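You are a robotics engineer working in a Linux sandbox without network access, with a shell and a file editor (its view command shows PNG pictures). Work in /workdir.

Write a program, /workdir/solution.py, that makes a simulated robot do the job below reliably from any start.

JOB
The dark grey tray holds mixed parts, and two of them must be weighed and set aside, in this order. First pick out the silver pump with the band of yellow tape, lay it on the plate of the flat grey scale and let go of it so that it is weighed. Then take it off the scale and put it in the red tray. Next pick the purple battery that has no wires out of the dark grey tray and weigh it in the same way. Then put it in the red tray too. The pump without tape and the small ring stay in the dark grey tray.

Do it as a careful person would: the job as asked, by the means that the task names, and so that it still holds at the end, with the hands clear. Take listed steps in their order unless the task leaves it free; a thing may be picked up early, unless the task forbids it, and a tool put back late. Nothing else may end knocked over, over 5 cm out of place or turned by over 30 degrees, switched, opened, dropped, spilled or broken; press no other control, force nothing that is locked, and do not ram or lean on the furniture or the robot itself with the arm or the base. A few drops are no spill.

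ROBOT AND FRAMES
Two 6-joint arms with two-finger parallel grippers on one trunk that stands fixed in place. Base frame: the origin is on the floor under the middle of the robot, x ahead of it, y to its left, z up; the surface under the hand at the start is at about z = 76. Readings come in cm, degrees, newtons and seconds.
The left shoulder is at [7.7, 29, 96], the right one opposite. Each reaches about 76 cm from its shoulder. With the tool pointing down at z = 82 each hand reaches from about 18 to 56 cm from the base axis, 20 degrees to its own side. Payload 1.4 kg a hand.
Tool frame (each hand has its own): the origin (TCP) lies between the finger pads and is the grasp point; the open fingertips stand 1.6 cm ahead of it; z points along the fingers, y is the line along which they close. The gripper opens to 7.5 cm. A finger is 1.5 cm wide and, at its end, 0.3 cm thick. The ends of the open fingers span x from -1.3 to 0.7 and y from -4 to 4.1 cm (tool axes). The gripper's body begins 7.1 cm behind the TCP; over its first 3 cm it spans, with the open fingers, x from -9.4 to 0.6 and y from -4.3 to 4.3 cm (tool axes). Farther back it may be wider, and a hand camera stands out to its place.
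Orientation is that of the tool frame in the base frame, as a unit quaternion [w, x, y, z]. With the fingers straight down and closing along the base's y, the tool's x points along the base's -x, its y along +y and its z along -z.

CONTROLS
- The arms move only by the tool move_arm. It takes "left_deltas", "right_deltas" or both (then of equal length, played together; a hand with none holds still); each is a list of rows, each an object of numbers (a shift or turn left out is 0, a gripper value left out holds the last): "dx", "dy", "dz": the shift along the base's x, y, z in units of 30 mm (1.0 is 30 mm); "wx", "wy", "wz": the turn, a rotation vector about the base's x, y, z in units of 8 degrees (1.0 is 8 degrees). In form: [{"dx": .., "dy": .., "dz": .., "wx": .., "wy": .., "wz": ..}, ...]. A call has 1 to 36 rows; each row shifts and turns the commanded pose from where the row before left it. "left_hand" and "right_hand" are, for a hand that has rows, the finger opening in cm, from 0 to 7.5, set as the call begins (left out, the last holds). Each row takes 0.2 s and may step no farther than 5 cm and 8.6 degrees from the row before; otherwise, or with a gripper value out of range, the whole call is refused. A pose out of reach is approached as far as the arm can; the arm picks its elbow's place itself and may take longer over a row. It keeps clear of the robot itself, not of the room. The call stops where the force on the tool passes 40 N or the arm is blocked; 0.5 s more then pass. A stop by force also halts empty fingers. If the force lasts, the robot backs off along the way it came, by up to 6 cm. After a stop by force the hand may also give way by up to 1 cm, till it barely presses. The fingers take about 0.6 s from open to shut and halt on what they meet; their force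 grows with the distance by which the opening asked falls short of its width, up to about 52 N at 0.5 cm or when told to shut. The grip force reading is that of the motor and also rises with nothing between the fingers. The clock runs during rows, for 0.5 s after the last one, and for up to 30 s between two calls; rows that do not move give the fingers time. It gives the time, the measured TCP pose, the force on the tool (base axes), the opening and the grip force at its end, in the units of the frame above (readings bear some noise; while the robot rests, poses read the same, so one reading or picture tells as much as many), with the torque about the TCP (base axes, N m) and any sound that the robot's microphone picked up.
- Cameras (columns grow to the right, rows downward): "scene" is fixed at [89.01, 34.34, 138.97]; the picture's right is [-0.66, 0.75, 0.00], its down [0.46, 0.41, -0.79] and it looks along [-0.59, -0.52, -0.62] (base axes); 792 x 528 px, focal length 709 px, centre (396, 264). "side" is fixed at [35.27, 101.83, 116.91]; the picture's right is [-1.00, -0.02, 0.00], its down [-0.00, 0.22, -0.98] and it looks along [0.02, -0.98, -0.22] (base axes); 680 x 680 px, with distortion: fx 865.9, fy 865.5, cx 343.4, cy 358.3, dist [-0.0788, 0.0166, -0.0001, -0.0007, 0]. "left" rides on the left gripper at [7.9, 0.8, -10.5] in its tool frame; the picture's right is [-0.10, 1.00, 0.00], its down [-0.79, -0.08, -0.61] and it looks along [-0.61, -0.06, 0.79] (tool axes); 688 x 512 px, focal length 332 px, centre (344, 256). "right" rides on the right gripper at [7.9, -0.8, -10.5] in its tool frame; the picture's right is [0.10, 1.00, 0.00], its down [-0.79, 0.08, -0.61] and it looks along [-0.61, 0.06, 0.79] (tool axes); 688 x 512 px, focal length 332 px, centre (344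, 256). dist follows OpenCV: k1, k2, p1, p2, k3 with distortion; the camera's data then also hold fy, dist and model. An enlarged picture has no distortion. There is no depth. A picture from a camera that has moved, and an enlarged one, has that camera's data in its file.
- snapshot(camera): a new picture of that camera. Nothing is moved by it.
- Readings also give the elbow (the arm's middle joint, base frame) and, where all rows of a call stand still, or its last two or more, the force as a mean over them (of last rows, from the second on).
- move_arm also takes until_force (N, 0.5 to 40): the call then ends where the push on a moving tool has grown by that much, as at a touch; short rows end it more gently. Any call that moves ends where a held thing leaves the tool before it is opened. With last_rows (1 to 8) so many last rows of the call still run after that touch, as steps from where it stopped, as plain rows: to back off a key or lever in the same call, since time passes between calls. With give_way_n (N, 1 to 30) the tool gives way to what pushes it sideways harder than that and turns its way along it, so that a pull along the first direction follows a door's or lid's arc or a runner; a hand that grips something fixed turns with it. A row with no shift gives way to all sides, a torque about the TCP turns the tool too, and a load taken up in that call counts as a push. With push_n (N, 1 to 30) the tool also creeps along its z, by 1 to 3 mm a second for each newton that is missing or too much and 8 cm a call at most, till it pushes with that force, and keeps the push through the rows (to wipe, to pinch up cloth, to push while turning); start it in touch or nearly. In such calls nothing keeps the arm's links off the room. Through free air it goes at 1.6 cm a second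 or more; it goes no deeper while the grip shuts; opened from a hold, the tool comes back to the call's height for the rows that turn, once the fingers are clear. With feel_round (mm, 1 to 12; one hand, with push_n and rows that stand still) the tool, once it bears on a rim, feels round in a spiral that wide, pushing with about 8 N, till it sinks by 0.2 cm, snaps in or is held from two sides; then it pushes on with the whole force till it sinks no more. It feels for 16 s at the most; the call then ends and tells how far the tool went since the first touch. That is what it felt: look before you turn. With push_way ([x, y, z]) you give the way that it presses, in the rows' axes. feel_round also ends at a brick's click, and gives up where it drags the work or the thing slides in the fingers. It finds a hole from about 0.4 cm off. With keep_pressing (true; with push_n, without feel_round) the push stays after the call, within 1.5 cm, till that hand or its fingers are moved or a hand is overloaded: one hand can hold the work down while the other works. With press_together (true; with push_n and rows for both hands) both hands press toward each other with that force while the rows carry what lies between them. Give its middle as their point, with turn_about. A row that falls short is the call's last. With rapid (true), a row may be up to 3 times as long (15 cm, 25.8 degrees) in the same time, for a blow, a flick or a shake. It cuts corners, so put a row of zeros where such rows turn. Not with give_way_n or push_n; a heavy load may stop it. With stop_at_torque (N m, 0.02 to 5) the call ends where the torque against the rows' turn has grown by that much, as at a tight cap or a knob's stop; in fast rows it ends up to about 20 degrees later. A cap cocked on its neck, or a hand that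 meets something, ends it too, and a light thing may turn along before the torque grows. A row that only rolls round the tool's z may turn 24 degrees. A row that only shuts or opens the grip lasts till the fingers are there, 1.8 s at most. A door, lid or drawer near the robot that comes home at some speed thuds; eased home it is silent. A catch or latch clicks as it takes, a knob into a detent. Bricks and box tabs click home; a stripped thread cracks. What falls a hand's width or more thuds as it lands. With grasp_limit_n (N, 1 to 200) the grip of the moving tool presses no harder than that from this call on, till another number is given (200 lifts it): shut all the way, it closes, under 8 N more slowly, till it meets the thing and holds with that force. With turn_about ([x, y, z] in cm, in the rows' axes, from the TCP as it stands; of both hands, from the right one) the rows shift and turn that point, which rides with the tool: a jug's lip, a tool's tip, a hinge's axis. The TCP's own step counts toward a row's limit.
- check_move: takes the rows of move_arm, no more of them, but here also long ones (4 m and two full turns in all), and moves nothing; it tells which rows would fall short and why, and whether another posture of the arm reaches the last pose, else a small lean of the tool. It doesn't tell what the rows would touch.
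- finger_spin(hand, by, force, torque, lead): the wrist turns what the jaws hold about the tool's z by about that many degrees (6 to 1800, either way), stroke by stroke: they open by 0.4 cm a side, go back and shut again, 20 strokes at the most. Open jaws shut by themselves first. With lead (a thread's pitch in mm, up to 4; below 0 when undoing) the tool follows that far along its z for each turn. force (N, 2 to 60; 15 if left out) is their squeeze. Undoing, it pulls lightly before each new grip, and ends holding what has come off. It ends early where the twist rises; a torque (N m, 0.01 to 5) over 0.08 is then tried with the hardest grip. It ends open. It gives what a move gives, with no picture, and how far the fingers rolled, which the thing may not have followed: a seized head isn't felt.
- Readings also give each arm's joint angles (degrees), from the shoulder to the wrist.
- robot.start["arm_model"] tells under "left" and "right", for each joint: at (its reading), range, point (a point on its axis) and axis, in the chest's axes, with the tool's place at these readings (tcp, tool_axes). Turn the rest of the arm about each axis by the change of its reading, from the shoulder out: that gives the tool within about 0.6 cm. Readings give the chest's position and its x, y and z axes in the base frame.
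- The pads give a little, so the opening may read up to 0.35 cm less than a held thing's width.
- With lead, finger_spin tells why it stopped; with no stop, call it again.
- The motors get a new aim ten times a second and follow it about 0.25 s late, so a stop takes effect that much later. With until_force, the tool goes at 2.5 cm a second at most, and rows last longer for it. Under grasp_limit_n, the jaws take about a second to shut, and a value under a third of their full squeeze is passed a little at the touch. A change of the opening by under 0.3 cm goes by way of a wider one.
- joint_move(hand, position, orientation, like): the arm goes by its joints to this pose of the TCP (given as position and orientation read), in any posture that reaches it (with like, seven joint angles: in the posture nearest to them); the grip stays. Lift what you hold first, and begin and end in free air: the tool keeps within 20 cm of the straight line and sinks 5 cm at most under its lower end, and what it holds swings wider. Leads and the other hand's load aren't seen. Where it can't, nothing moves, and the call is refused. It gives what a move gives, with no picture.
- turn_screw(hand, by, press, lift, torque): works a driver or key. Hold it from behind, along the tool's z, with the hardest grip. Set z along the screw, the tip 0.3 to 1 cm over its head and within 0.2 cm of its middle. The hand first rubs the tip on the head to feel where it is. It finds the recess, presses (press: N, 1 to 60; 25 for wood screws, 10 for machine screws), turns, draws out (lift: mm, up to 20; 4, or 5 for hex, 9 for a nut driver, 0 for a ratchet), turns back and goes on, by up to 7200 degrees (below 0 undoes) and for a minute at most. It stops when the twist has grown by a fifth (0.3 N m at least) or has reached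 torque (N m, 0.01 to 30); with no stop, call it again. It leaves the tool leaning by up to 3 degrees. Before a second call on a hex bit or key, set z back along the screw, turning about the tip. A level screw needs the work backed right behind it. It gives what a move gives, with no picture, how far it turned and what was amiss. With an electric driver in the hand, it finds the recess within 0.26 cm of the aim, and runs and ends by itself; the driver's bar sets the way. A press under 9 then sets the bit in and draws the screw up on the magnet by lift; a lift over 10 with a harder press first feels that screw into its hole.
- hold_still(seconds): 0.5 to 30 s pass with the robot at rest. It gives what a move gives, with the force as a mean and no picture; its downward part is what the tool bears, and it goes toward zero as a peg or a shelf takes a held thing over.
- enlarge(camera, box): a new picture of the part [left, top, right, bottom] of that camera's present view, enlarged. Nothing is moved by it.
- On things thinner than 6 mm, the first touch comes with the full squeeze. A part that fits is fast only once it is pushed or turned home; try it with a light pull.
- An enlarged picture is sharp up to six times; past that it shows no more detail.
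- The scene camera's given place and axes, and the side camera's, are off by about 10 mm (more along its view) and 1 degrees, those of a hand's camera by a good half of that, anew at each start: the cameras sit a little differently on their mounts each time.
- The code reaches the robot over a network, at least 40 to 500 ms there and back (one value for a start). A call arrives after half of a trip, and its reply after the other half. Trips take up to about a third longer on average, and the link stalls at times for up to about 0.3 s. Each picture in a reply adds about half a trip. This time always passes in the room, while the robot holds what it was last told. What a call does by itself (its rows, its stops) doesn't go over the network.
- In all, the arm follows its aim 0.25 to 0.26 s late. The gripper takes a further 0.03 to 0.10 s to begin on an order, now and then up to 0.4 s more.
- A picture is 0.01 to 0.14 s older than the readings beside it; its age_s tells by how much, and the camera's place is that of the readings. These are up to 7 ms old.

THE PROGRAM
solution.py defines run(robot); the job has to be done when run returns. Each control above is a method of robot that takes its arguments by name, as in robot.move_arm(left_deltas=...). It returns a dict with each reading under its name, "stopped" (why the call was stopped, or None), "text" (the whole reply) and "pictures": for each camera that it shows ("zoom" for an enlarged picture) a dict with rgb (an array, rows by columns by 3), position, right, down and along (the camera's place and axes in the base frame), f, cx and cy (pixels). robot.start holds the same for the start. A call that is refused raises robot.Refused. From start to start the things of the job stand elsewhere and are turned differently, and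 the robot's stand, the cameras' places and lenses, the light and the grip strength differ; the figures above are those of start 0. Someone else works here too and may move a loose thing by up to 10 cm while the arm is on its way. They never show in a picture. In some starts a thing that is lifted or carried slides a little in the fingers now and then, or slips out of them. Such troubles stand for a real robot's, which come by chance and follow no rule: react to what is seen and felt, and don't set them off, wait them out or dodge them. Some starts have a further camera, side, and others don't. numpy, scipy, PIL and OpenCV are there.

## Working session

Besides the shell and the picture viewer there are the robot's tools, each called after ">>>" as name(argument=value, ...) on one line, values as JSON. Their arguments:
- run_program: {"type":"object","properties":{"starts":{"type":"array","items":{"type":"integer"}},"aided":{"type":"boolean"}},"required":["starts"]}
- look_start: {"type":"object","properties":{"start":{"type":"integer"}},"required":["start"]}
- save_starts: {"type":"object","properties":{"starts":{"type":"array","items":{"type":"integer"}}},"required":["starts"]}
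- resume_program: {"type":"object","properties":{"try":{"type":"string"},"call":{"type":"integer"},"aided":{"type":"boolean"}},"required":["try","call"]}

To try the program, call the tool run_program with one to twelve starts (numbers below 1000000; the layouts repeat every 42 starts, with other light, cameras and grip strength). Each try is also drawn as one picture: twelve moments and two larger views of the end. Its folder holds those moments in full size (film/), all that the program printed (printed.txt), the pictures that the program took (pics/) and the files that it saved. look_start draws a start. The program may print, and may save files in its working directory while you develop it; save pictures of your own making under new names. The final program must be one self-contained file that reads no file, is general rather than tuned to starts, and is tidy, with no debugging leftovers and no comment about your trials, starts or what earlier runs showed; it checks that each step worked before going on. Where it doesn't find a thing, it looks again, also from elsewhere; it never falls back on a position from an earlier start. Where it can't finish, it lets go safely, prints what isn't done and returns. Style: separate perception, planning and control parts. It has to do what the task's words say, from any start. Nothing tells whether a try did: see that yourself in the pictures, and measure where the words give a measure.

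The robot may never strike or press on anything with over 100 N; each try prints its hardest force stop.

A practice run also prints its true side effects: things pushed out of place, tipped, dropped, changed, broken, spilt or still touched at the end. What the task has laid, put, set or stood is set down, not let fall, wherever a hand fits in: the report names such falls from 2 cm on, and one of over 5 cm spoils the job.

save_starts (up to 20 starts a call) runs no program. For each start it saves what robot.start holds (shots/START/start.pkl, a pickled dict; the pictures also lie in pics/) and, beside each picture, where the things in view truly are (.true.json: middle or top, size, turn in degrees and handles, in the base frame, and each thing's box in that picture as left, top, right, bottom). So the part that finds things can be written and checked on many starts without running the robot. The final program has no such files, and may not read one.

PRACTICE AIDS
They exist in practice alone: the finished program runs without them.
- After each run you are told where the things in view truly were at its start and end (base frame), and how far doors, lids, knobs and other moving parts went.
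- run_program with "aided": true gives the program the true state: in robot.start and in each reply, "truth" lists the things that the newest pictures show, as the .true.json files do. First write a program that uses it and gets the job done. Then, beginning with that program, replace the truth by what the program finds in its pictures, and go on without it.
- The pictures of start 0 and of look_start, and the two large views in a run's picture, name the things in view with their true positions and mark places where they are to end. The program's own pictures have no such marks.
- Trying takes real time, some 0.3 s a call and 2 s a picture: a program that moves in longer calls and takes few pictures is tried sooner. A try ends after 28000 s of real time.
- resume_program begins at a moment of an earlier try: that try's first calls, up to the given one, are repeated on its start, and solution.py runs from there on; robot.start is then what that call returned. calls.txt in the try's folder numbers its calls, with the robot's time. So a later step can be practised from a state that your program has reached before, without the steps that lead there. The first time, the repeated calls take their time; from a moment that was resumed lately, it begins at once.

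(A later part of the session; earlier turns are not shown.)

```bash
cd /workdir; cat src/40_planning.py
```

```text
# ======================================================================================================
# Planning
# ======================================================================================================

DOWN = pose(np.diag([-1.0, 1.0, -1.0]))
BEAM_FRONT, BEAM_TOP = 16.5, 89.5
STRAIGHTEST_ELBOW = 15.0
FINGER_GAPS = np.array([0.25, 0.4, 0.55, 0.75])
PITCHES = np.arange(0, 36, 5)

Grasp = namedtuple('Grasp', 'hand hold approach opening')


class Arm:
    """The kinematics of one arm: a turning base, three pitch joints and a two-joint wrist."""

    def __init__(self, model, chest):
        moving = [k for k, (low, high) in enumerate(model['range']) if high > low]
        self.low, self.high = np.array(model['range'])[moving].T
        self.low[2] = STRAIGHTEST_ELBOW
        self.rest = np.array(model['at'])[moving]
        self.points = points = apply(chest, np.array(model['point'])[moving])
        self.axes = axes = unit(np.array(model['axis'])[moving] @ chest[:3, :3].T)
        self.rest_tool = tool = chest @ pose(np.transpose(model['tool_axes']), model['tcp'])
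        wrist = points[5] + axes[5] * ((points[4] - points[5]) @ axes[5])
        self.base, self.wrist_in_tool = points[0], apply(inv(tool), wrist[None])[0]
        outward = unit((wrist - self.base) * [1, 1, 0])
        across, plane = np.cross(UP, outward), outward + 1j * UP
        hinge = np.cross(tool[:3, 2], across)
        chain = (np.vstack([points[1:4], wrist]) - self.base) @ plane
        self.shoulder, self.links = chain[0], np.diff(chain)
        self.hand_link = self.links[2] / (hinge @ plane)
        self.signs = np.sign([axes[0, 2], *(axes[1:4] @ -across), axes[4] @ hinge, axes[5] @ tool[:3, 2]])
        self.rest_angles = self._angles(tool)

    def _angles(self, tools):
        """Angles between the links. Places in the arm's upright plane are complex numbers."""
        wrist = tools[..., :3, :3] @ self.wrist_in_tool + tools[..., :3, 3] - self.base
        outward = unit(wrist * [1, 1, 0])
        across, plane = np.cross(UP, outward), outward + 1j * UP
        hinge = unit(np.cross(tools[..., :3, 2], across))
        hand = self.hand_link * (hinge * plane).sum(-1)
        span = (wrist * plane).sum(-1) - hand - self.shoulder
        upper, fore, length = abs(self.links[0]), abs(self.links[1]), abs(span)
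        cosine = (upper ** 2 + length ** 2 - fore ** 2) / (2 * upper * length)
        upper_way = np.angle(span) + np.arccos(np.clip(cosine, -1, 1))
        fore_way = np.angle(span - upper * np.exp(1j * upper_way))
        return np.degrees(np.stack([
            np.arctan2(outward[..., 1], outward[..., 0]), upper_way, fore_way - upper_way, np.angle(hand) - fore_way,
            np.arcsin(np.clip((tools[..., :3, 2] * across).sum(-1), -1, 1)),
            np.arctan2((tools[..., :3, 1] * hinge).sum(-1), -(tools[..., :3, 0] * hinge).sum(-1))], -1))

    def joints(self, tools):
        return self.rest + self.signs * (self._angles(tools) - self.rest_angles)

    def tools(self, joints):
        result = self.rest_tool
        for k in reversed(range(len(self.axes))):
            about = pose(turn(np.multiply.outer(joints[..., k] - self.rest[k], self.axes[k])), self.points[k])
            result = about @ pose(position=-self.points[k]) @ result
        return result

    def strain(self, tools):
        """A cost that is 0 well within reach and infinite out of it."""
        joints = self.joints(tools)
        margin = np.minimum(joints - self.low, self.high - joints)
        return np.where(margin.min(-1) < 8, np.inf, (ramp(-margin, -33, -8) ** 2).sum(-1))

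    def path(self, start, end, level, stride):
        """Poses from start to end along a straight line of the joints, arching up to the given level."""
        ends = np.clip(self.joints(np.stack([start, end])), self.low, self.high)
        share = np.linspace(0, 1, 200)[:, None]
        line = self.tools(ends[0] + share * (ends[1] - ends[0]))
        line = corrected(line, (1 - share) * difference(start, line[0]) + share * difference(end, line[-1]))
        run = np.r_[0, np.cumsum(norm(np.diff(line[:, :2, 3], axis=0), axis=1))]
        arch = np.minimum(start[2, 3] + 2 * run, end[2, 3] + 2 * (run[-1] - run))
        line[:, 2, 3] = np.maximum(np.linspace(start[2, 3], end[2, 3], len(line)), np.minimum(arch, level))
        steps = difference(line[1:], line[:-1])
        effort = np.r_[0, np.cumsum(np.maximum(norm(steps[:, :3], axis=1), norm(steps[:, 3:], axis=1) / 2.2))]
        count = int(effort[-1] / stride) + 1
        return [*line[np.searchsorted(effort, effort[-1] * np.arange(1, count) / count)], end]


def pinch(clearance, enough):
    """A cost that grows as a clearance shrinks."""
    return 2.5 * np.maximum(enough - clearance, 0) ** 2


def body_cost(tools):
    """The cost of the camera or the gripper's body coming near the bench or the robot's own beam."""
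    camera = apply(tools, CAMERA_IN_TOOL)[..., 0, :]
    body = apply(tools, grid([0.6, -9.4], [-5, 5], [-6]))
    lowest = np.minimum(camera[..., 2] - CAMERA_RADIUS, body[..., 2].min(-1)) - BENCH_Z
    off_beam = signed_distance(camera[..., 0] - BEAM_FRONT, camera[..., 2] - BEAM_TOP) - CAMERA_RADIUS
    return np.where((off_beam < 1) | (lowest < 3), np.inf, 0.1 * pinch(lowest, 6) + 0.1 * pinch(off_beam, 4))


def lift_way(tool):
    """The step that raises the tool by 1 cm without moving it across its fingers."""
    way = UP - tool[2, 1] * tool[:3, 1]
    return way / way[2]


def hold_poses(part, flip, offset, pitch, roll=0.0):
    """Tool poses in a lying part's frame, with the fingers as deep as the floor allows at that roll."""
    pitched, rolled = np.radians(pitch), np.radians(np.abs(roll))
    depth = (part.radius - (part.radius + 0.3) * np.sin(rolled)) / np.cos(rolled)
    beyond = (depth - FINGER[0, 2] * np.sin(pitched)) / np.cos(pitched)
    return flat_pose(offset, 0, 0, flip) @ spin(1, -pitch) @ DOWN @ flat_pose(0, 0, beyond - FINGERTIP, 0)


class Planner:
    """Chooses views, grasps and spots by their cost in reach and clearance."""

    def __init__(self, hands, scene):
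        self.hands, self.scene = hands, scene

    def view(self, point, distance, side, in_use):
        """The hand and the tool pose for a steep look at a point, preferably from `side` degrees round."""
        pitch, swing, above, stretch = grid(np.arange(-15, 41, 5), np.arange(-60, 61, 20), [8, 13, 18], [1, 1.15, 1.3]).T
        sight = np.c_[0 * above, -np.sin(np.radians(above)), np.cos(np.radians(above))]
        choices = []
        for hand in self.hands:
            bearing = np.degrees(np.arctan2(*(point - hand.arm.base)[1::-1]))
            tools = shifted(spin(2, bearing + swing) @ spin(1, -pitch) @ DOWN, point)
            tools = tools @ pose(position=-apply(hand.eye.mount, (distance * stretch)[:, None] * sight))
            ray = unit(point - apply(tools, CAMERA_IN_TOOL)[:, 0])
            cost = (hand.strain(tools) + 6 * (1 + ray[:, 2]) + (stretch - 1) + 0.01 * np.abs(above - 18)
                    + 0.01 * np.abs(swing - side) + 0.4 * (hand is not in_use)
                    + np.where(tools[:, 2, 3] < BENCH_Z + 10.5, np.inf, 0))
            if hand.load or not in_use.load:
                choices.append((cost.min(), hand, tools[cost.argmin()]))
        cost, hand, tool = min(choices, key=lambda choice: choice[0])
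        return (hand, tool) if np.isfinite(cost) else (None, None)

    def clearance(self, points, part, holder):
        """How far points lie from everything but the part itself."""
        distances = [each.distance(apply(inv(each.place), points), each is holder) for each in self.scene.fixtures
                     if each.place is not None and (each is not holder or isinstance(each, Tray))]
        distances += [other.distance(apply(inv(other.place), points)) for other in self.scene.parts
                      if other is not part and other.holder is holder]
        return np.min(distances + [np.full(points.shape[:-1], 9.0)], 0)

    def finger_costs(self, tools, part, holder, gaps, clutter=()):
        """The cost of each finger standing open by each of the gaps, by finger and gap."""
        costs = []
        for side in (1, -1):
            for gap in gaps:
                points = apply(tools, finger_skin(side) + [0, side * (part.radius + gap), 0])
                cost = pinch(self.clearance(points, part, holder).min(-1), 0.7) + pinch(gap, 0.7)
                if len(clutter):
                    local = apply(inv(holder.place), points)
                    near = cKDTree(clutter).query(local[..., :2], k=[3], distance_upper_bound=3)[0][..., 0]
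                    near = np.where(local[..., 2] < holder.floor + 2.6, near, 3).min(-1)
                    cost = cost + 0.6 * pinch(near, 0.8)
                costs.append(cost)
        return np.reshape(costs, (2, len(gaps)) + tools.shape[:-2])

    def widest_opening(self, tool, part):
        """How far the fingers can open round a part before they come near something else."""
        room = min(self.clearance(apply(tool, finger_skin(side) + [0, side * part.radius, 0]), part, part.holder).min()
                   for side in (1, -1))
        return 2 * (part.radius + np.clip(0.6 * room, 0, 1.5))

    def spots(self, part, goal):
        """The places where the part can lie on the goal, and their costs."""
        x, y, yaw = grid(np.arange(-4.8, 4.9, 1.2), np.arange(-4.8, 4.9, 1.2), np.arange(0, 360, 15)).T
        middle = goal.plate_middle if isinstance(goal, Scale) else np.zeros(2)
        local = flat_pose(middle[0] + x, middle[1] + y, goal.floor + part.radius, yaw)
        ends = apply(local, part.axis_points())
        if isinstance(goal, Scale):
            margin = (goal.plate_half - np.abs(ends[..., :2] - middle)).min((1, 2)) - part.radius
            cost = np.where(margin < 1.2, np.inf, 0.03 * pinch(margin, 4))
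        else:
            margin = self.clearance(apply(goal.place, ends), part, goal).min(1) - part.radius
            cost = np.where(margin < 0.5, np.inf, 0.25 * pinch(margin, 1.8))
            if part is not self.scene.parts[-1]:
                cost = cost + 0.3 * (1 - ramp(np.abs(ends[..., 1].mean(1)), 0, 1.2)) + 0.2 * np.abs(local[:, 1, 0])
        return goal.place @ local[np.isfinite(cost)], cost[np.isfinite(cost)]

    def layings(self, hand, part, goal, hold, spots):
        """The tool poses that lay a held part on the spots with some roll, and their costs, by spot and roll."""
        rolls = np.array([0, -8, 8, -16, 16])
        tools = spots[:, None] @ spin(0, rolls) @ hold
        cost = np.maximum(hand.strain(tools), hand.strain(shifted(tools, 6 * UP))) + (rolls / 16) ** 2 * 0.7
        if isinstance(goal, Tray):
            near = np.isfinite(cost)
            cost[near] += self.finger_costs(tools[near], part, goal, [0.3]).sum((0, 1)) - 2 * pinch(0.3, 0.7)
        return tools, cost

    def later_costs(self, part, goal, spots):
        """For each spot on the scale, the cost of going on from there to the red tray."""
        least = np.full(len(spots), 9.0)
        if goal is self.scene.scale:
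            last_spots, last_costs = self.spots(part, self.scene.target)
            for hand in self.hands:
                for flip, pitch in grid([0, 180], PITCHES[1::2]):
                    hold = hold_poses(part, flip, 0, pitch)
                    onward = self.layings(hand, part, self.scene.target, hold, last_spots)[1] + last_costs[:, None]
                    cost = np.maximum(hand.strain(spots @ hold), hand.strain(shifted(spots @ hold, 6 * UP)))
                    least = np.minimum(least, cost + 0.4 * (pitch / 35) ** 2 + onward.min(initial=np.inf))
        return least - least.min(initial=9.0)

    def grasp(self, part, goal, clutter):
        """The best grasp for taking the part to the goal, or None."""
        flip, pitch, offset, roll = grid([0, 180], PITCHES, np.linspace(-1, 1, 5), np.arange(-15, 16, 5)).T
        holds = hold_poses(part, flip, offset, pitch, roll)
        tools = part.place @ spin(0, roll) @ holds
        fingers = self.finger_costs(tools, part, part.holder, FINGER_GAPS, clutter)
        comfort = fingers.min(1).sum(0) + 0.3 * offset ** 2 + 0.4 * (pitch / 35) ** 2 + 0.5 * (roll / 15) ** 2
        spots, spot_costs = self.spots(part, goal)
        spot_costs = spot_costs + self.later_costs(part, goal, spots)
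        choices = []
        for hand in self.hands:
            cost = comfort + np.maximum(hand.strain(tools), hand.strain(shifted(tools, 6 * UP)))
            for kind in grid([0, 180], PITCHES):
                alike = (flip == kind[0]) & (pitch == kind[1])
                if np.isfinite(cost[alike]).any():
                    onward = self.layings(hand, part, goal, hold_poses(part, kind[0], 0, kind[1]), spots)[1]
                    cost[alike] += (onward + spot_costs[:, None]).min(initial=np.inf)
            choices.append((cost.min(), hand, cost.argmin()))
        cost, hand, k = min(choices, key=lambda choice: choice[0])
        if not np.isfinite(cost):
            return None
        gaps = FINGER_GAPS[fingers[:, :, k].argmin(1)]
        approach = spin(0, roll[k]) @ holds[k] @ flat_pose(0, (gaps[0] - gaps[1]) / 2, 0, 0)
        return Grasp(hand, holds[k], approach, 2 * part.radius + gaps.sum())

    def laying(self, hand, part, goal):
        """The part's pose in the goal's frame, rolled as the hand should hold it on laying it there, or None."""
        spots, spot_costs = self.spots(part, goal)
        tools, cost = self.layings(hand, part, goal, hand.hold, spots)
        cost = cost + (spot_costs + self.later_costs(part, goal, spots))[:, None]
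        cost = cost + 0.002 * norm(difference(tools, hand.place)[..., 3:], axis=-1)
        if not np.isfinite(cost).any():
            return None
        return inv(goal.place) @ tools[np.unravel_index(cost.argmin(), cost.shape)] @ inv(hand.hold)
```

```bash
cd /workdir; cat src/50_control.py
```

```text
# ======================================================================================================
# Control
# ======================================================================================================

ROW_UNITS = np.array([3.0, 3.0, 3.0, 8.0, 8.0, 8.0])
MOST_ROWS = 36
TRAVEL_LEVEL = BENCH_Z + 10.5
CARRY_HEIGHT = 6.0
GRIP_FORCE = 35.0
WEIGHING_TIME = 2.5
ATTEMPTS = 8
SURVEY_POINTS = [(47, -24), (47, 6), (34, 32), (33, -32), (56, -30), (46, 28), (34, 0), (58, -4), (46, -42)]


class Setback(Exception):
    """A step didn't work, and may be tried anew."""


class Stuck(Exception):
    """The job can't go on."""


class Scene:
    """What is known about the things of the job."""

    def __init__(self):
        self.source, self.scale, self.target = Tray('dark grey tray', 'grey'), Scale(), Tray('red tray', 'red')
        self.fixtures = [self.source, self.scale, self.target]
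        self.parts = [Part('taped pump', 'yellow', 1.2, 3.04, (-2.5, -0.28), (2.16,), 2.96),
                      Part('bare battery', 'purple', 0.72, 2.48, (-2.48, 2.48))]


class Hand:
    """One arm with its gripper and camera. Targets are true poses; the eye tells how the readings differ."""

    def __init__(self, robot, name):
        self.robot, self.name = robot, name
        start = robot.start
        self.arm = Arm(start['arm_model'][name], pose(np.transpose(start['chest axes']), start['chest position']))
        self._note(start)
        self.command = self.read
        self.eye = Eye(self.read, Picture(start['pictures'][name]))
        self.load = self.hold = None

    def _note(self, reply):
        w, x, y, z = reply[self.name + '_orientation']
        self.read = pose(Rotation.from_quat([x, y, z, w]).as_matrix(), reply[self.name + '_position'])
        self.width = reply[self.name + '_gripper_width']

    @property
    def place(self):
        return corrected(self.read, self.eye.error)

    def aim(self, targets):
        """The readings that go with true poses."""
        return corrected(targets, -self.eye.error)

    def strain(self, targets):
        return self.arm.strain(self.aim(targets)) + body_cost(targets)

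    def snapshot(self):
        return Picture(self.robot.snapshot(camera=self.name)['pictures'][self.name])

    def look(self):
        """A new picture, without the gripper and what it holds."""
        picture = self.eye.past_gripper(self.snapshot(), self.width)
        if self.load:
            return picture.masked(picture.cover(inv(self.hold @ self.eye.mount), self.load.lumps(), 8))
        return picture

    def follow(self, commands, opening=None, **options):
        """Plays commanded poses, one to a row."""
        if opening is not None:
            options[self.name + '_hand'] = float(min(opening, WIDE_OPEN))
        commands = np.array([self.command, *commands, commands[-1]])
        rows = [dict(zip(('dx', 'dy', 'dz', 'wx', 'wy', 'wz'), row.tolist()))
                for row in difference(commands[1:], commands[:-1]) / ROW_UNITS]
        for first in range(0, len(rows), MOST_ROWS):
            reply = self.robot.move_arm(**{self.name + '_deltas': rows[first:first + MOST_ROWS]}, **options)
            self._note(reply)
            if reply['stopped']:
                self.command = self.read
                raise Setback(reply['stopped'])
        self.command = commands[-1]

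    def travel(self, target, opening=None, level=TRAVEL_LEVEL):
        """A long move through free air."""
        self.follow(self.arm.path(self.command, self.aim(target), level, 2.2 if self.load else 3.2), opening)

    def shift(self, change, stride=1.0):
        """A straight move by this shift and turn."""
        count = int(max(norm(change[:3]), norm(change[3:]) / 3) / stride) + 1
        self.follow(corrected(self.command, np.outer(np.arange(1, count + 1) / count, change)))

    def nudge(self, target):
        """A short move by what still lacks, which makes up for the joints' sag and friction."""
        self.shift(difference(target, self.place))

    def rise(self, height):
        """Straight up between whatever stands round the fingers, till the TCP is this high."""
        way = lift_way(self.place)
        self.shift(np.r_[way * max(height - corrected(self.command, self.eye.error)[2, 3], 0), 0, 0, 0], 1.2)

    def touch_down(self, target, feel):
        """Goes a little past the target, and on in short steps till the floor holds the hand back."""
        way = lift_way(target)
        self.nudge(shifted(target, -0.25 * way))
        for _ in range(feel):
            before = self.read[2, 3]
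            self.shift(np.r_[-0.35 * way, 0, 0, 0])
            if before - self.read[2, 3] < 0.17:
                return

    def set_fingers(self, opening):
        self.follow([self.command] * 5, opening, grasp_limit_n=GRIP_FORCE)

    def underside(self):
        """The height of the lowest point of the part that is held."""
        return apply(self.place @ inv(self.hold), self.load.axis_points())[:, 2].min() - self.load.radius

    def grips(self, part):
        return -0.5 < self.width - 2 * part.radius < 0.35

    def park(self):
        side = np.sign(self.arm.base[1])
        self.travel(shifted(DOWN, [27, 41 * side, 98]), None if self.load else WIDE_OPEN)


class Job:
    def __init__(self, robot):
        self.robot, self.scene = robot, Scene()
        self.hands = [Hand(robot, 'left'), Hand(robot, 'right')]
        self.hand = self.hands[1]
        self.planner = Planner(self.hands, self.scene)
        self.open_steps = [(part, goal) for part in self.scene.parts for goal in (self.scene.scale, self.scene.target)]

    def work(self):
        for hand in self.hands:
            hand.park()
            hand.eye.calibrate([Picture(self.robot.start['pictures'][hand.name]), hand.snapshot()])
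        self.survey()
        for part in self.scene.parts:
            picture = None
            for goal in (self.scene.scale, self.scene.target):
                picture = self.deliver(part, goal, picture)
                self.open_steps.remove((part, goal))

    def use(self, hand):
        """Only one hand at a time is over the work."""
        if hand is not self.hand:
            self.hand.park()
            self.hand = hand

    # ---- looking ----

    def look_at(self, point, distance, side=0):
        """A picture of a point on the bench, or None if no hand can take one."""
        hand, tool = self.planner.view(np.r_[point[:2], BENCH_Z + 1], distance, side, self.hand)
        if hand is None:
            return None
        self.use(hand)
        hand.travel(tool, None if hand.load else WIDE_OPEN)
        return hand.look()

    def survey(self):
        """Looks over the bench till both trays and the scale have been seen from near."""
        for point in SURVEY_POINTS:
            missing = [fixture for fixture in self.scene.fixtures if fixture.place is None]
            picture = self.look_at(point, 33) if missing else None
            for fixture in missing if picture else []:
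                self.hand.eye.detect(picture, fixture)
        for fixture in (self.scene.target, self.scene.scale):
            self.find(fixture)

    def inspect(self, fixture, side=0):
        """A picture with the fixture in its middle, or None if the fixture isn't about where it was."""
        for _ in range(3):
            before = fixture.place[:3, 3]
            picture = self.look_at(before, fixture.viewing_distance, side)
            if picture is None or not self.hand.eye.detect(picture, fixture):
                return None
            if norm(fixture.place[:3, 3] - before) < 5:
                return picture
        return None

    def find(self, fixture, side=0):
        """Looks for a fixture where it was last seen, and then all over the bench."""
        if fixture.place is not None:
            for turn_of_view in (side, side + 40, side - 40):
                if picture := self.inspect(fixture, turn_of_view):
                    return picture
        nearby = [] if fixture.place is None else list(fixture.place[:2, 3] + grid([-8, 8], [-9, 9]))
        for point in nearby + SURVEY_POINTS:
            picture = self.look_at(point, 33)
            if picture and self.hand.eye.detect(picture, fixture) and (picture := self.inspect(fixture, side)):
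                return picture
        raise Stuck(f'the {fixture.name} was not found')

    def spot(self, picture, part, expected, within):
        """Takes the sighting nearest to the expected point for the part."""
        sightings = [(norm((holder.place @ local)[:2, 3] - expected[:2]), holder, local) for holder, local, _
                     in self.hand.eye.detect_part(picture, part, self.scene.fixtures + [Bench])]
        sightings = [each for each in sightings if each[0] < within]
        if sightings:
            _, part.holder, part.local = min(sightings, key=lambda sighting: sighting[0])
        return bool(sightings)

    def locate(self, part):
        """Looks for a part where it should be, then from other sides and round about; gives the picture."""
        holder = part.holder or self.scene.source
        for side in (0, 40, -40):
            if holder is Bench:
                picture = self.look_at(part.place[:2, 3], Tray.viewing_distance, side)
                for fixture in self.scene.fixtures if picture else []:
                    self.hand.eye.track(picture, fixture)
            else:
                picture = self.find(holder, side)
            expected = (part if part.holder else holder).place[:2, 3]
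            if picture and self.spot(picture, part, expected, 16):
                return picture
        for point in [*(expected + grid([-7, 7], [-8, 8])), *(each.place[:2, 3] for each in self.scene.fixtures)]:
            picture = self.look_at(point, 28)
            for fixture in self.scene.fixtures if picture else []:
                self.hand.eye.track(picture, fixture)
            if picture and self.spot(picture, part, point, 12):
                return picture
        raise Stuck(f'the {part.name} was not found')

    # ---- picking and laying ----

    def deliver(self, part, goal, picture):
        """Takes a part from wherever it lies and lays it on the goal, till it is seen to lie there."""
        for _ in range(ATTEMPTS):
            try:
                if not self.hand.load:
                    self.pick(part, goal, picture or self.locate(part))
                self.lay(part, goal)
                if goal is self.scene.scale:
                    self.robot.hold_still(seconds=WEIGHING_TIME)
                picture = self.locate(part)
                if part.holder is goal and goal.bears(part):
                    return picture
            except Setback as setback:
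                print(f'Trying anew with the {part.name}: {setback}')
                picture = None
                self.recover()
        raise Stuck(f'the {part.name} could not be handled')

    def pick(self, part, goal, picture):
        grasp = self.planner.grasp(part, goal, self.hand.eye.clutter(picture, part))
        if grasp is None:
            raise Setback('no grasp is within reach')
        self.use(grasp.hand)
        hand, holder = self.hand, part.holder
        floor = holder.place[2, 3] + holder.floor
        rim = (holder.height - holder.floor) if isinstance(holder, Tray) else 2 * part.radius

        def target(height):
            tool = part.place @ grasp.approach
            return shifted(tool, height * lift_way(tool))

        hand.travel(target(rim + 3.5), grasp.opening)
        for stage, height in enumerate([rim + 1.0, 2 * part.radius + 0.4, None]):
            for repeat in range(4):
                picture = hand.look()
                seen = holder is not Bench and hand.eye.track(picture, holder)
                if not hand.eye.track_part(picture, part, seen):
                    raise Setback('it is not where it was')
                miss = (inv(hand.place) @ target(hand.place[2, 3] - target(0)[2, 3]))[:3, 3]
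                if stage == 0 or (abs(miss[1]) < 0.17 and abs(miss[0]) < 0.5):
                    break
                hand.nudge(target(hand.place[2, 3] - target(0)[2, 3]))
            if height:
                hand.nudge(target(height))
        hand.touch_down(target(0), 2)
        hand.set_fingers(0)
        if not hand.grips(part):
            hand.set_fingers(grasp.opening)
            raise Setback('the fingers missed it')
        hand.load, hand.hold = part, grasp.hold
        hand.rise(BENCH_Z + CARRY_HEIGHT + part.radius + 1)
        self.check_load()
        lacking = BENCH_Z + CARRY_HEIGHT - 0.5 - hand.underside()
        if lacking > 0:
            hand.shift(np.r_[(lacking + 0.3) * lift_way(hand.place), 0, 0, 0])

    def check_load(self):
        """Makes sure that the part is still held, and sees how it sits in the fingers."""
        hand = self.hand
        if not hand.grips(hand.load):
            raise Setback('it slipped out')
        hold = hand.eye.held_part(hand.eye.past_gripper(hand.snapshot(), hand.width), hand.load, hand.hold)
        if hold is not None:
            hand.hold = hold

    def lay(self, part, goal):
        hand = self.hand
        for _ in range(3):
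            spot = self.planner.laying(hand, part, goal)
            if spot is None:
                raise Setback(f'the {goal.name} is out of reach')
            tool = goal.place @ spot @ hand.hold
            above = shifted(tool, (CARRY_HEIGHT - goal.floor) * lift_way(tool))
            hand.travel(above, level=above[2, 3])
            self.check_load()
            if hand.eye.track(hand.look(), goal):
                break
            self.find(goal)
        else:
            raise Setback(f'the {goal.name} is not where it was')

        def target(height):
            tool = goal.place @ spot @ hand.hold
            return shifted(tool, height * lift_way(tool))

        for height in (4.6, 2.0) if isinstance(goal, Tray) else (2.0,):
            hand.nudge(target(height))
            hand.eye.track(hand.look(), goal)
        self.check_load()
        hand.touch_down(target(0), 3)
        hand.load = None
        part.holder, part.local = goal, levelled(inv(goal.place) @ hand.place @ inv(hand.hold), goal.floor + part.radius)
        hand.set_fingers(2 * part.radius + 0.5)
        opening = self.planner.widest_opening(hand.place, part)
        if opening > hand.width + 0.35:
            hand.set_fingers(opening)
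        hand.rise(TRAVEL_LEVEL)

    def recover(self):
        """Brings the hand into free air, and notes where a part that slipped out has gone."""
        hand = self.hand
        if hand.load:
            hand.set_fingers(0)
            if not hand.grips(hand.load):
                part, hand.load = hand.load, None
                part.holder = Bench
                part.local = levelled(inv(Bench.place) @ hand.place @ inv(hand.hold), part.radius)
        hand.rise(BENCH_Z + CARRY_HEIGHT + 2 if hand.load else TRAVEL_LEVEL)

    def finish(self):
        self.hand.park()
        for part, goal in self.open_steps:
            print(f'Not done: laying the {part.name} on the {goal.name}.')


def run(robot):
    job = Job(robot)
    try:
        job.work()
    except (Stuck, Setback, robot.Refused) as reason:
        print(f'Stopping: {reason}')
    job.finish()
```

```bash
cd /workdir; cat src/devlog.py dev/rp.py dev/common.py
```

```text
# ---- development log ----
import pickle as _pk, time as _tm, traceback as _tb
_L = open('log.txt', 'w')
_S = dict(t=0, truth={}, n=0, shots=[], calls=[], last=None)
np.set_printoptions(precision=2, suppress=True, linewidth=220)
def _log(*a):
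    print('%6.1f' % _S['t'], *a, file=_L, flush=True)
def _yaw(T): return np.degrees(np.arctan2(T[1, 0], T[0, 0]))
def _p(T): return '(%.2f %.2f %.2f y%.1f p%.1f)' % (*T[:3, 3], _yaw(T), np.degrees(np.arcsin(np.clip(T[2, 0], -1, 1))))
_N = {'dark grey tray': 'pump tray', 'red tray': 'reject tray', 'scale': 'bench scale', 'taped pump': 'yellow-taped pump', 'bare battery': 'bare battery cell'}
def _true(o):
    t = _S['truth'].get(_N.get(o.name))
    if o is Bench: return Bench.place
    if not t: return None
    if isinstance(o, Part): return flat_pose(*t['centre'], t['yaw']) @ flat_pose(-1.29 if o.nozzle else 0, 0, 0, 0)
    return flat_pose(*t['centre'][:2], BENCH_Z, t['yaw'] + 90)
def _cmp(o, holder=None, local=None):
    T = _true(o)
    if T is None: return ''
    if isinstance(o, Part):
        H = _true(holder)
        if H is None: return ''
        if H[:3, 0] @ holder.place[:3, 0] < 0: H = H @ spin(2, 180)
        return 'TRUE ' + _p(inv(H) @ T)
    return 'TRUE ' + _p(T)
class _R:
    def __init__(s, r): s.r = r; s.start = r.start; s.Refused = r.Refused; s._t(r.start)
    def _t(s, rep):
        _S['t'] = rep.get('t', _S['t']); _S['last'] = rep
        for t in rep.get('truth') or []: _S['truth'][t['name']] = t
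    def __getattr__(s, n):
        def f(**k):
            rep = getattr(s.r, n)(**k); _S['n'] += 1; s._t(rep)
            if rep.get('stopped') or 'sound' in rep.get('text', '') or 'short' in rep.get('text', ''): _log('#%d' % _S['n'], n, 'TEXT', rep['text'][:300].replace('\n', ' | '))
            return rep
        return f
def _wrap(cls, name, after):
    o = getattr(cls, name)
    def f(self, *a, **k):
        t0 = _tm.process_time(); pre = _state(self, a) if cls is Eye else None; _F.clear() if cls is Eye else None
        r = o(self, *a, **k)
        after(self, a, r, _tm.process_time() - t0)
        if pre: _S['calls'].append((name, pre, _state(self, a), _S['n'], dict(_S['truth'])))
        return r
    setattr(cls, name, f)
def _obj(o):
    if isinstance(o, Picture): return ('pic', o.k, np.packbits(o.hidden))
    if isinstance(o, Part): return ('part', o.name, _obj(o.holder), None if o.local is None else o.local.copy())
    if isinstance(o, (Tray, Scale)) or o is Bench: return ('fix', o.name, o.place)
    if isinstance(o, list): return [_obj(x) for x in o]
    return o
def _state(e, a): return dict(eye={k: _obj(v) for k, v in e.__dict__.items()}, args=[_obj(x) for x in a])
_pi = Picture.__init__
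def _pinit(self, shot):
    _pi(self, shot); self.k = len(_S['shots'])
    _S['shots'].append({**shot, 'rgb': cv2.imencode('.png', shot['rgb'])[1]})
Picture.__init__ = _pinit
_F = []
_fit = fit
def fit(*a, **k):
    r = _fit(*a, **k); _F.append('%.0f/%.0f/%.0f' % (100 * r.support, 100 * r.tint, 100 * r.shown)); return r
_wrap(Eye, 'calibrate', lambda s, a, r, t: _log('calibrate', r, _F, difference(s.mount, s.reported_mount)))
for _n in ('track', 'detect'):
    _wrap(Eye, _n, lambda s, a, r, t, _n=_n: _log(' ', _n, 'pic%d' % a[0].k, a[1].name, r, ' '.join(_F), *((_p(a[1].place), _cmp(a[1]), 'err', s.error) if r else ()), '%.1fs' % t))
_wrap(Eye, 'track_part', lambda s, a, r, t: _log('  track_part', 'pic%d' % a[0].k, r, ' '.join(_F), _p(a[1].local), _cmp(a[1], a[1].holder)))
_wrap(Eye, 'detect_part', lambda s, a, r, t: _log('  detect_part', 'pic%d' % a[0].k, a[1].name, ' '.join(_F), *[(x[0].name, _p(x[1]), _cmp(a[1], x[0])) for x in r], '%.1fs' % t))
_wrap(Eye, 'held_part', lambda s, a, r, t: _log('  held_part', 'pic%d' % a[0].k, ' '.join(_F), None if r is None else _p(a[2] @ inv(r))))
_wrap(Eye, 'clutter', lambda s, a, r, t: _log('  clutter', len(r)))
def _ori(T):
    R = T[:3, :3] @ DOWN[:3, :3]; y, r, p = Rotation.from_matrix(R).as_euler('ZXY', degrees=True); return '[%.2f %.2f %.2f yaw%.1f roll%.1f pitch%.1f]' % (*T[:3, 3], y, r, -p)
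_wrap(Planner, 'grasp', lambda s, a, r, t: _log('PLAN grasp', a[0].name, '->', a[1].name, r and (r.hand.name, _ori(r.approach), 'open %.2f' % r.opening, r.hand.arm.joints(a[0].place @ r.approach)), '%.1fs' % t))
_wrap(Planner, 'laying', lambda s, a, r, t: _log('PLAN laying', a[2].name, None if r is None else (_p(r), _ori(a[2].place @ r @ a[0].hold), a[0].arm.joints(a[2].place @ r @ a[0].hold)), '%.1fs' % t))
_wrap(Hand, 'follow', lambda s, a, r, t: _log('#%d' % _S['n'], s.name[0], len(a[0]), _ori(s.place), 'lag', difference(s.read, s.command), 'w%.2f' % s.width, 'g%.0f' % _S['last'][s.name + '_gripper_force'], 'F', np.round(_S['last'][s.name + '_wrist_force'])))
def _enter(cls, name):
    o = getattr(cls, name)
    def f(self, *a, **k):
        _log('>', name, *[x.name if hasattr(x, 'name') else _ori(x) if getattr(x, 'shape', 0) == (4, 4) else x for x in a if not isinstance(x, Picture)])
        return o(self, *a, **k)
    setattr(cls, name, f)
for _n in ('deliver', 'pick', 'lay', 'recover', 'locate', 'find', 'look_at'): _enter(Job, _n)
for _n in ('touch_down', 'nudge', 'park'): _enter(Hand, _n)
def _watch(s, a, r, t):
    if 'truth' in s.robot.start:
        s.robot.snapshot(camera=s.name)
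        _log('   WATCH', *[(n[:6], _S['truth'][n]['centre'], _S['truth'][n]['yaw']) for n in ('yellow-taped pump', 'bare battery cell') if n in _S['truth']])
for _n in ('set_fingers', 'rise', 'touch_down'): _wrap(Hand, _n, _watch)
_si = Setback.__init__
def _sinit(s, *a): _si(s, *a); _log('SETBACK', *a)
Setback.__init__ = _sinit
_run = run
def run(robot):
    try:
        _run(_R(robot))
    except Exception:
        _log(_tb.format_exc()); raise
    finally:
        _log('END'); _pk.dump(dict(shots=_S['shots'], calls=_S['calls']), open('log.pkl', 'wb'))
"""Replay of logged perception calls."""
from common import *; from sol import *; import sol
np.set_printoptions(precision=2,suppress=True,linewidth=220)
_C={}
def log(run):
    if run not in _C:
        _C.clear(); _C[run]=pickle.load(open(f'/workdir/runs/{run}/log.pkl','rb'))
    return _C[run]
def shot(run,k):
    s=dict(log(run)['shots'][k]); s['rgb']=cv2.imdecode(s['rgb'],1); return s
def state(run,st):
    sc=Scene(); named={o.name:o for o in sc.fixtures+sc.parts+[Bench]}
    def ob(o):
        if isinstance(o,list): return [ob(x) for x in o]
        if isinstance(o,tuple) and o and isinstance(o[0],str):
            if o[0]=='pic':
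                P=Picture(shot(run,o[1])); P.k=o[1]; P.hidden=np.unpackbits(o[2]).reshape(P.hidden.shape)>0; return P
            x=named[o[1]]
            if o[0]=='fix':
                if x is not Bench: x.place=o[2]
            else: x.holder=ob(o[2]); x.local=o[3]
            return x
        return o
    e=object.__new__(Eye); e.__dict__.update({k:ob(v) for k,v in st['eye'].items()})
    return e,[ob(a) for a in st['args']]
def calls(run,name=None,pic=None):
    return [c for c in log(run)['calls'] if (name is None or c[0]==name) and (pic is None or (isinstance(c[1]['args'][0],tuple) and c[1]['args'][0][1]==pic))]
def dots(im,P,placing,pts,col,Z=1):
    for u,v in P.pixels(apply(placing,pts[:,:3])):
        cv2.circle(im,(int(((u+.5)*Z-.5)*8),int(((v+.5)*Z-.5)*8)),6,col,-1,cv2.LINE_AA,3)
def overlay(run,pic,Z=1,crop=None,post=True):
    im=cv2.resize(shot(run,pic)['rgb'],None,fx=Z,fy=Z,interpolation=cv2.INTER_CUBIC); c0=None
    for c in calls(run,pic=pic):
        e,a=state(run,c[2] if post else c[1]); P=a[0]; o=a[1]; cam=e.camera(P)
        if c[0]=='held_part':
            pl=inv(e.mount)@towards(inv(a[2]),e.mount[:3,3]); dots(im,P,pl,o.outline(),(0,255,0),Z); c0=P.pixels(pl[:3,3])
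        elif isinstance(o,Part):
            if o.holder is not None:
                pl=inv(cam)@towards(o.place,cam[:3,3]); dots(im,P,pl,o.outline(),(0,255,0),Z); c0=P.pixels(pl[:3,3])
        elif o.place is not None: dots(im,P,inv(cam)@o.place,o.outline((inv(o.place)@cam)[:3,3]),(0,255,255),Z)
    if crop and c0 is not None:
        x,y=np.clip(c0*Z-crop/2,0,np.array(im.shape[1::-1])-crop).astype(int); im=im[y:y+crop,x:x+crop]
    return im
def show(items,cols=3,Z=1,crop=None,path='/tmp/a.png',scale=1):
    ims=[overlay(r,k,Z,crop) for r,k in items]
    if scale!=1: ims=[cv2.resize(i,None,fx=scale,fy=scale,interpolation=cv2.INTER_AREA) for i in ims]
    mosaic(ims,cols,path,[f'{r} {k}' for r,k in items])
if __name__=='__main__':
    import sys
    items=[];opt=dict()
    for a in sys.argv[1:]:
        if '=' in a: k,v=a.split('='); opt[k]=eval(v)
        elif '_' in a: run=a
        else: items.append((run,int(a)))
    show(items,**opt)
import pickle, json, glob, os, numpy as np, cv2
def load(s): return pickle.load(open(f'/workdir/shots/{s}/start.pkl','rb'))
def truth(s):
    T={}
    for f in glob.glob(f'/workdir/shots/{s}/pics/*.true.json'):
        for t in json.load(open(f))['things']: T[t['name']]=t
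    return T
def mosaic(ims,cols,path,labels=None):
    h=max(i.shape[0] for i in ims); w=max(i.shape[1] for i in ims)
    rows=(len(ims)+cols-1)//cols
    M=np.zeros((rows*h,cols*w,3),np.uint8)
    for k,i in enumerate(ims):
        i=np.ascontiguousarray(i).copy()
        if labels: cv2.putText(i,str(labels[k]),(4,16),0,0.55,(255,255,0),2)
        M[k//cols*h:k//cols*h+i.shape[0],k%cols*w:k%cols*w+i.shape[1]]=i
    cv2.imwrite(path,M[...,::-1])
def data(run): return pickle.load(open(f'/workdir/runs/{run}/data.pkl','rb'))
```

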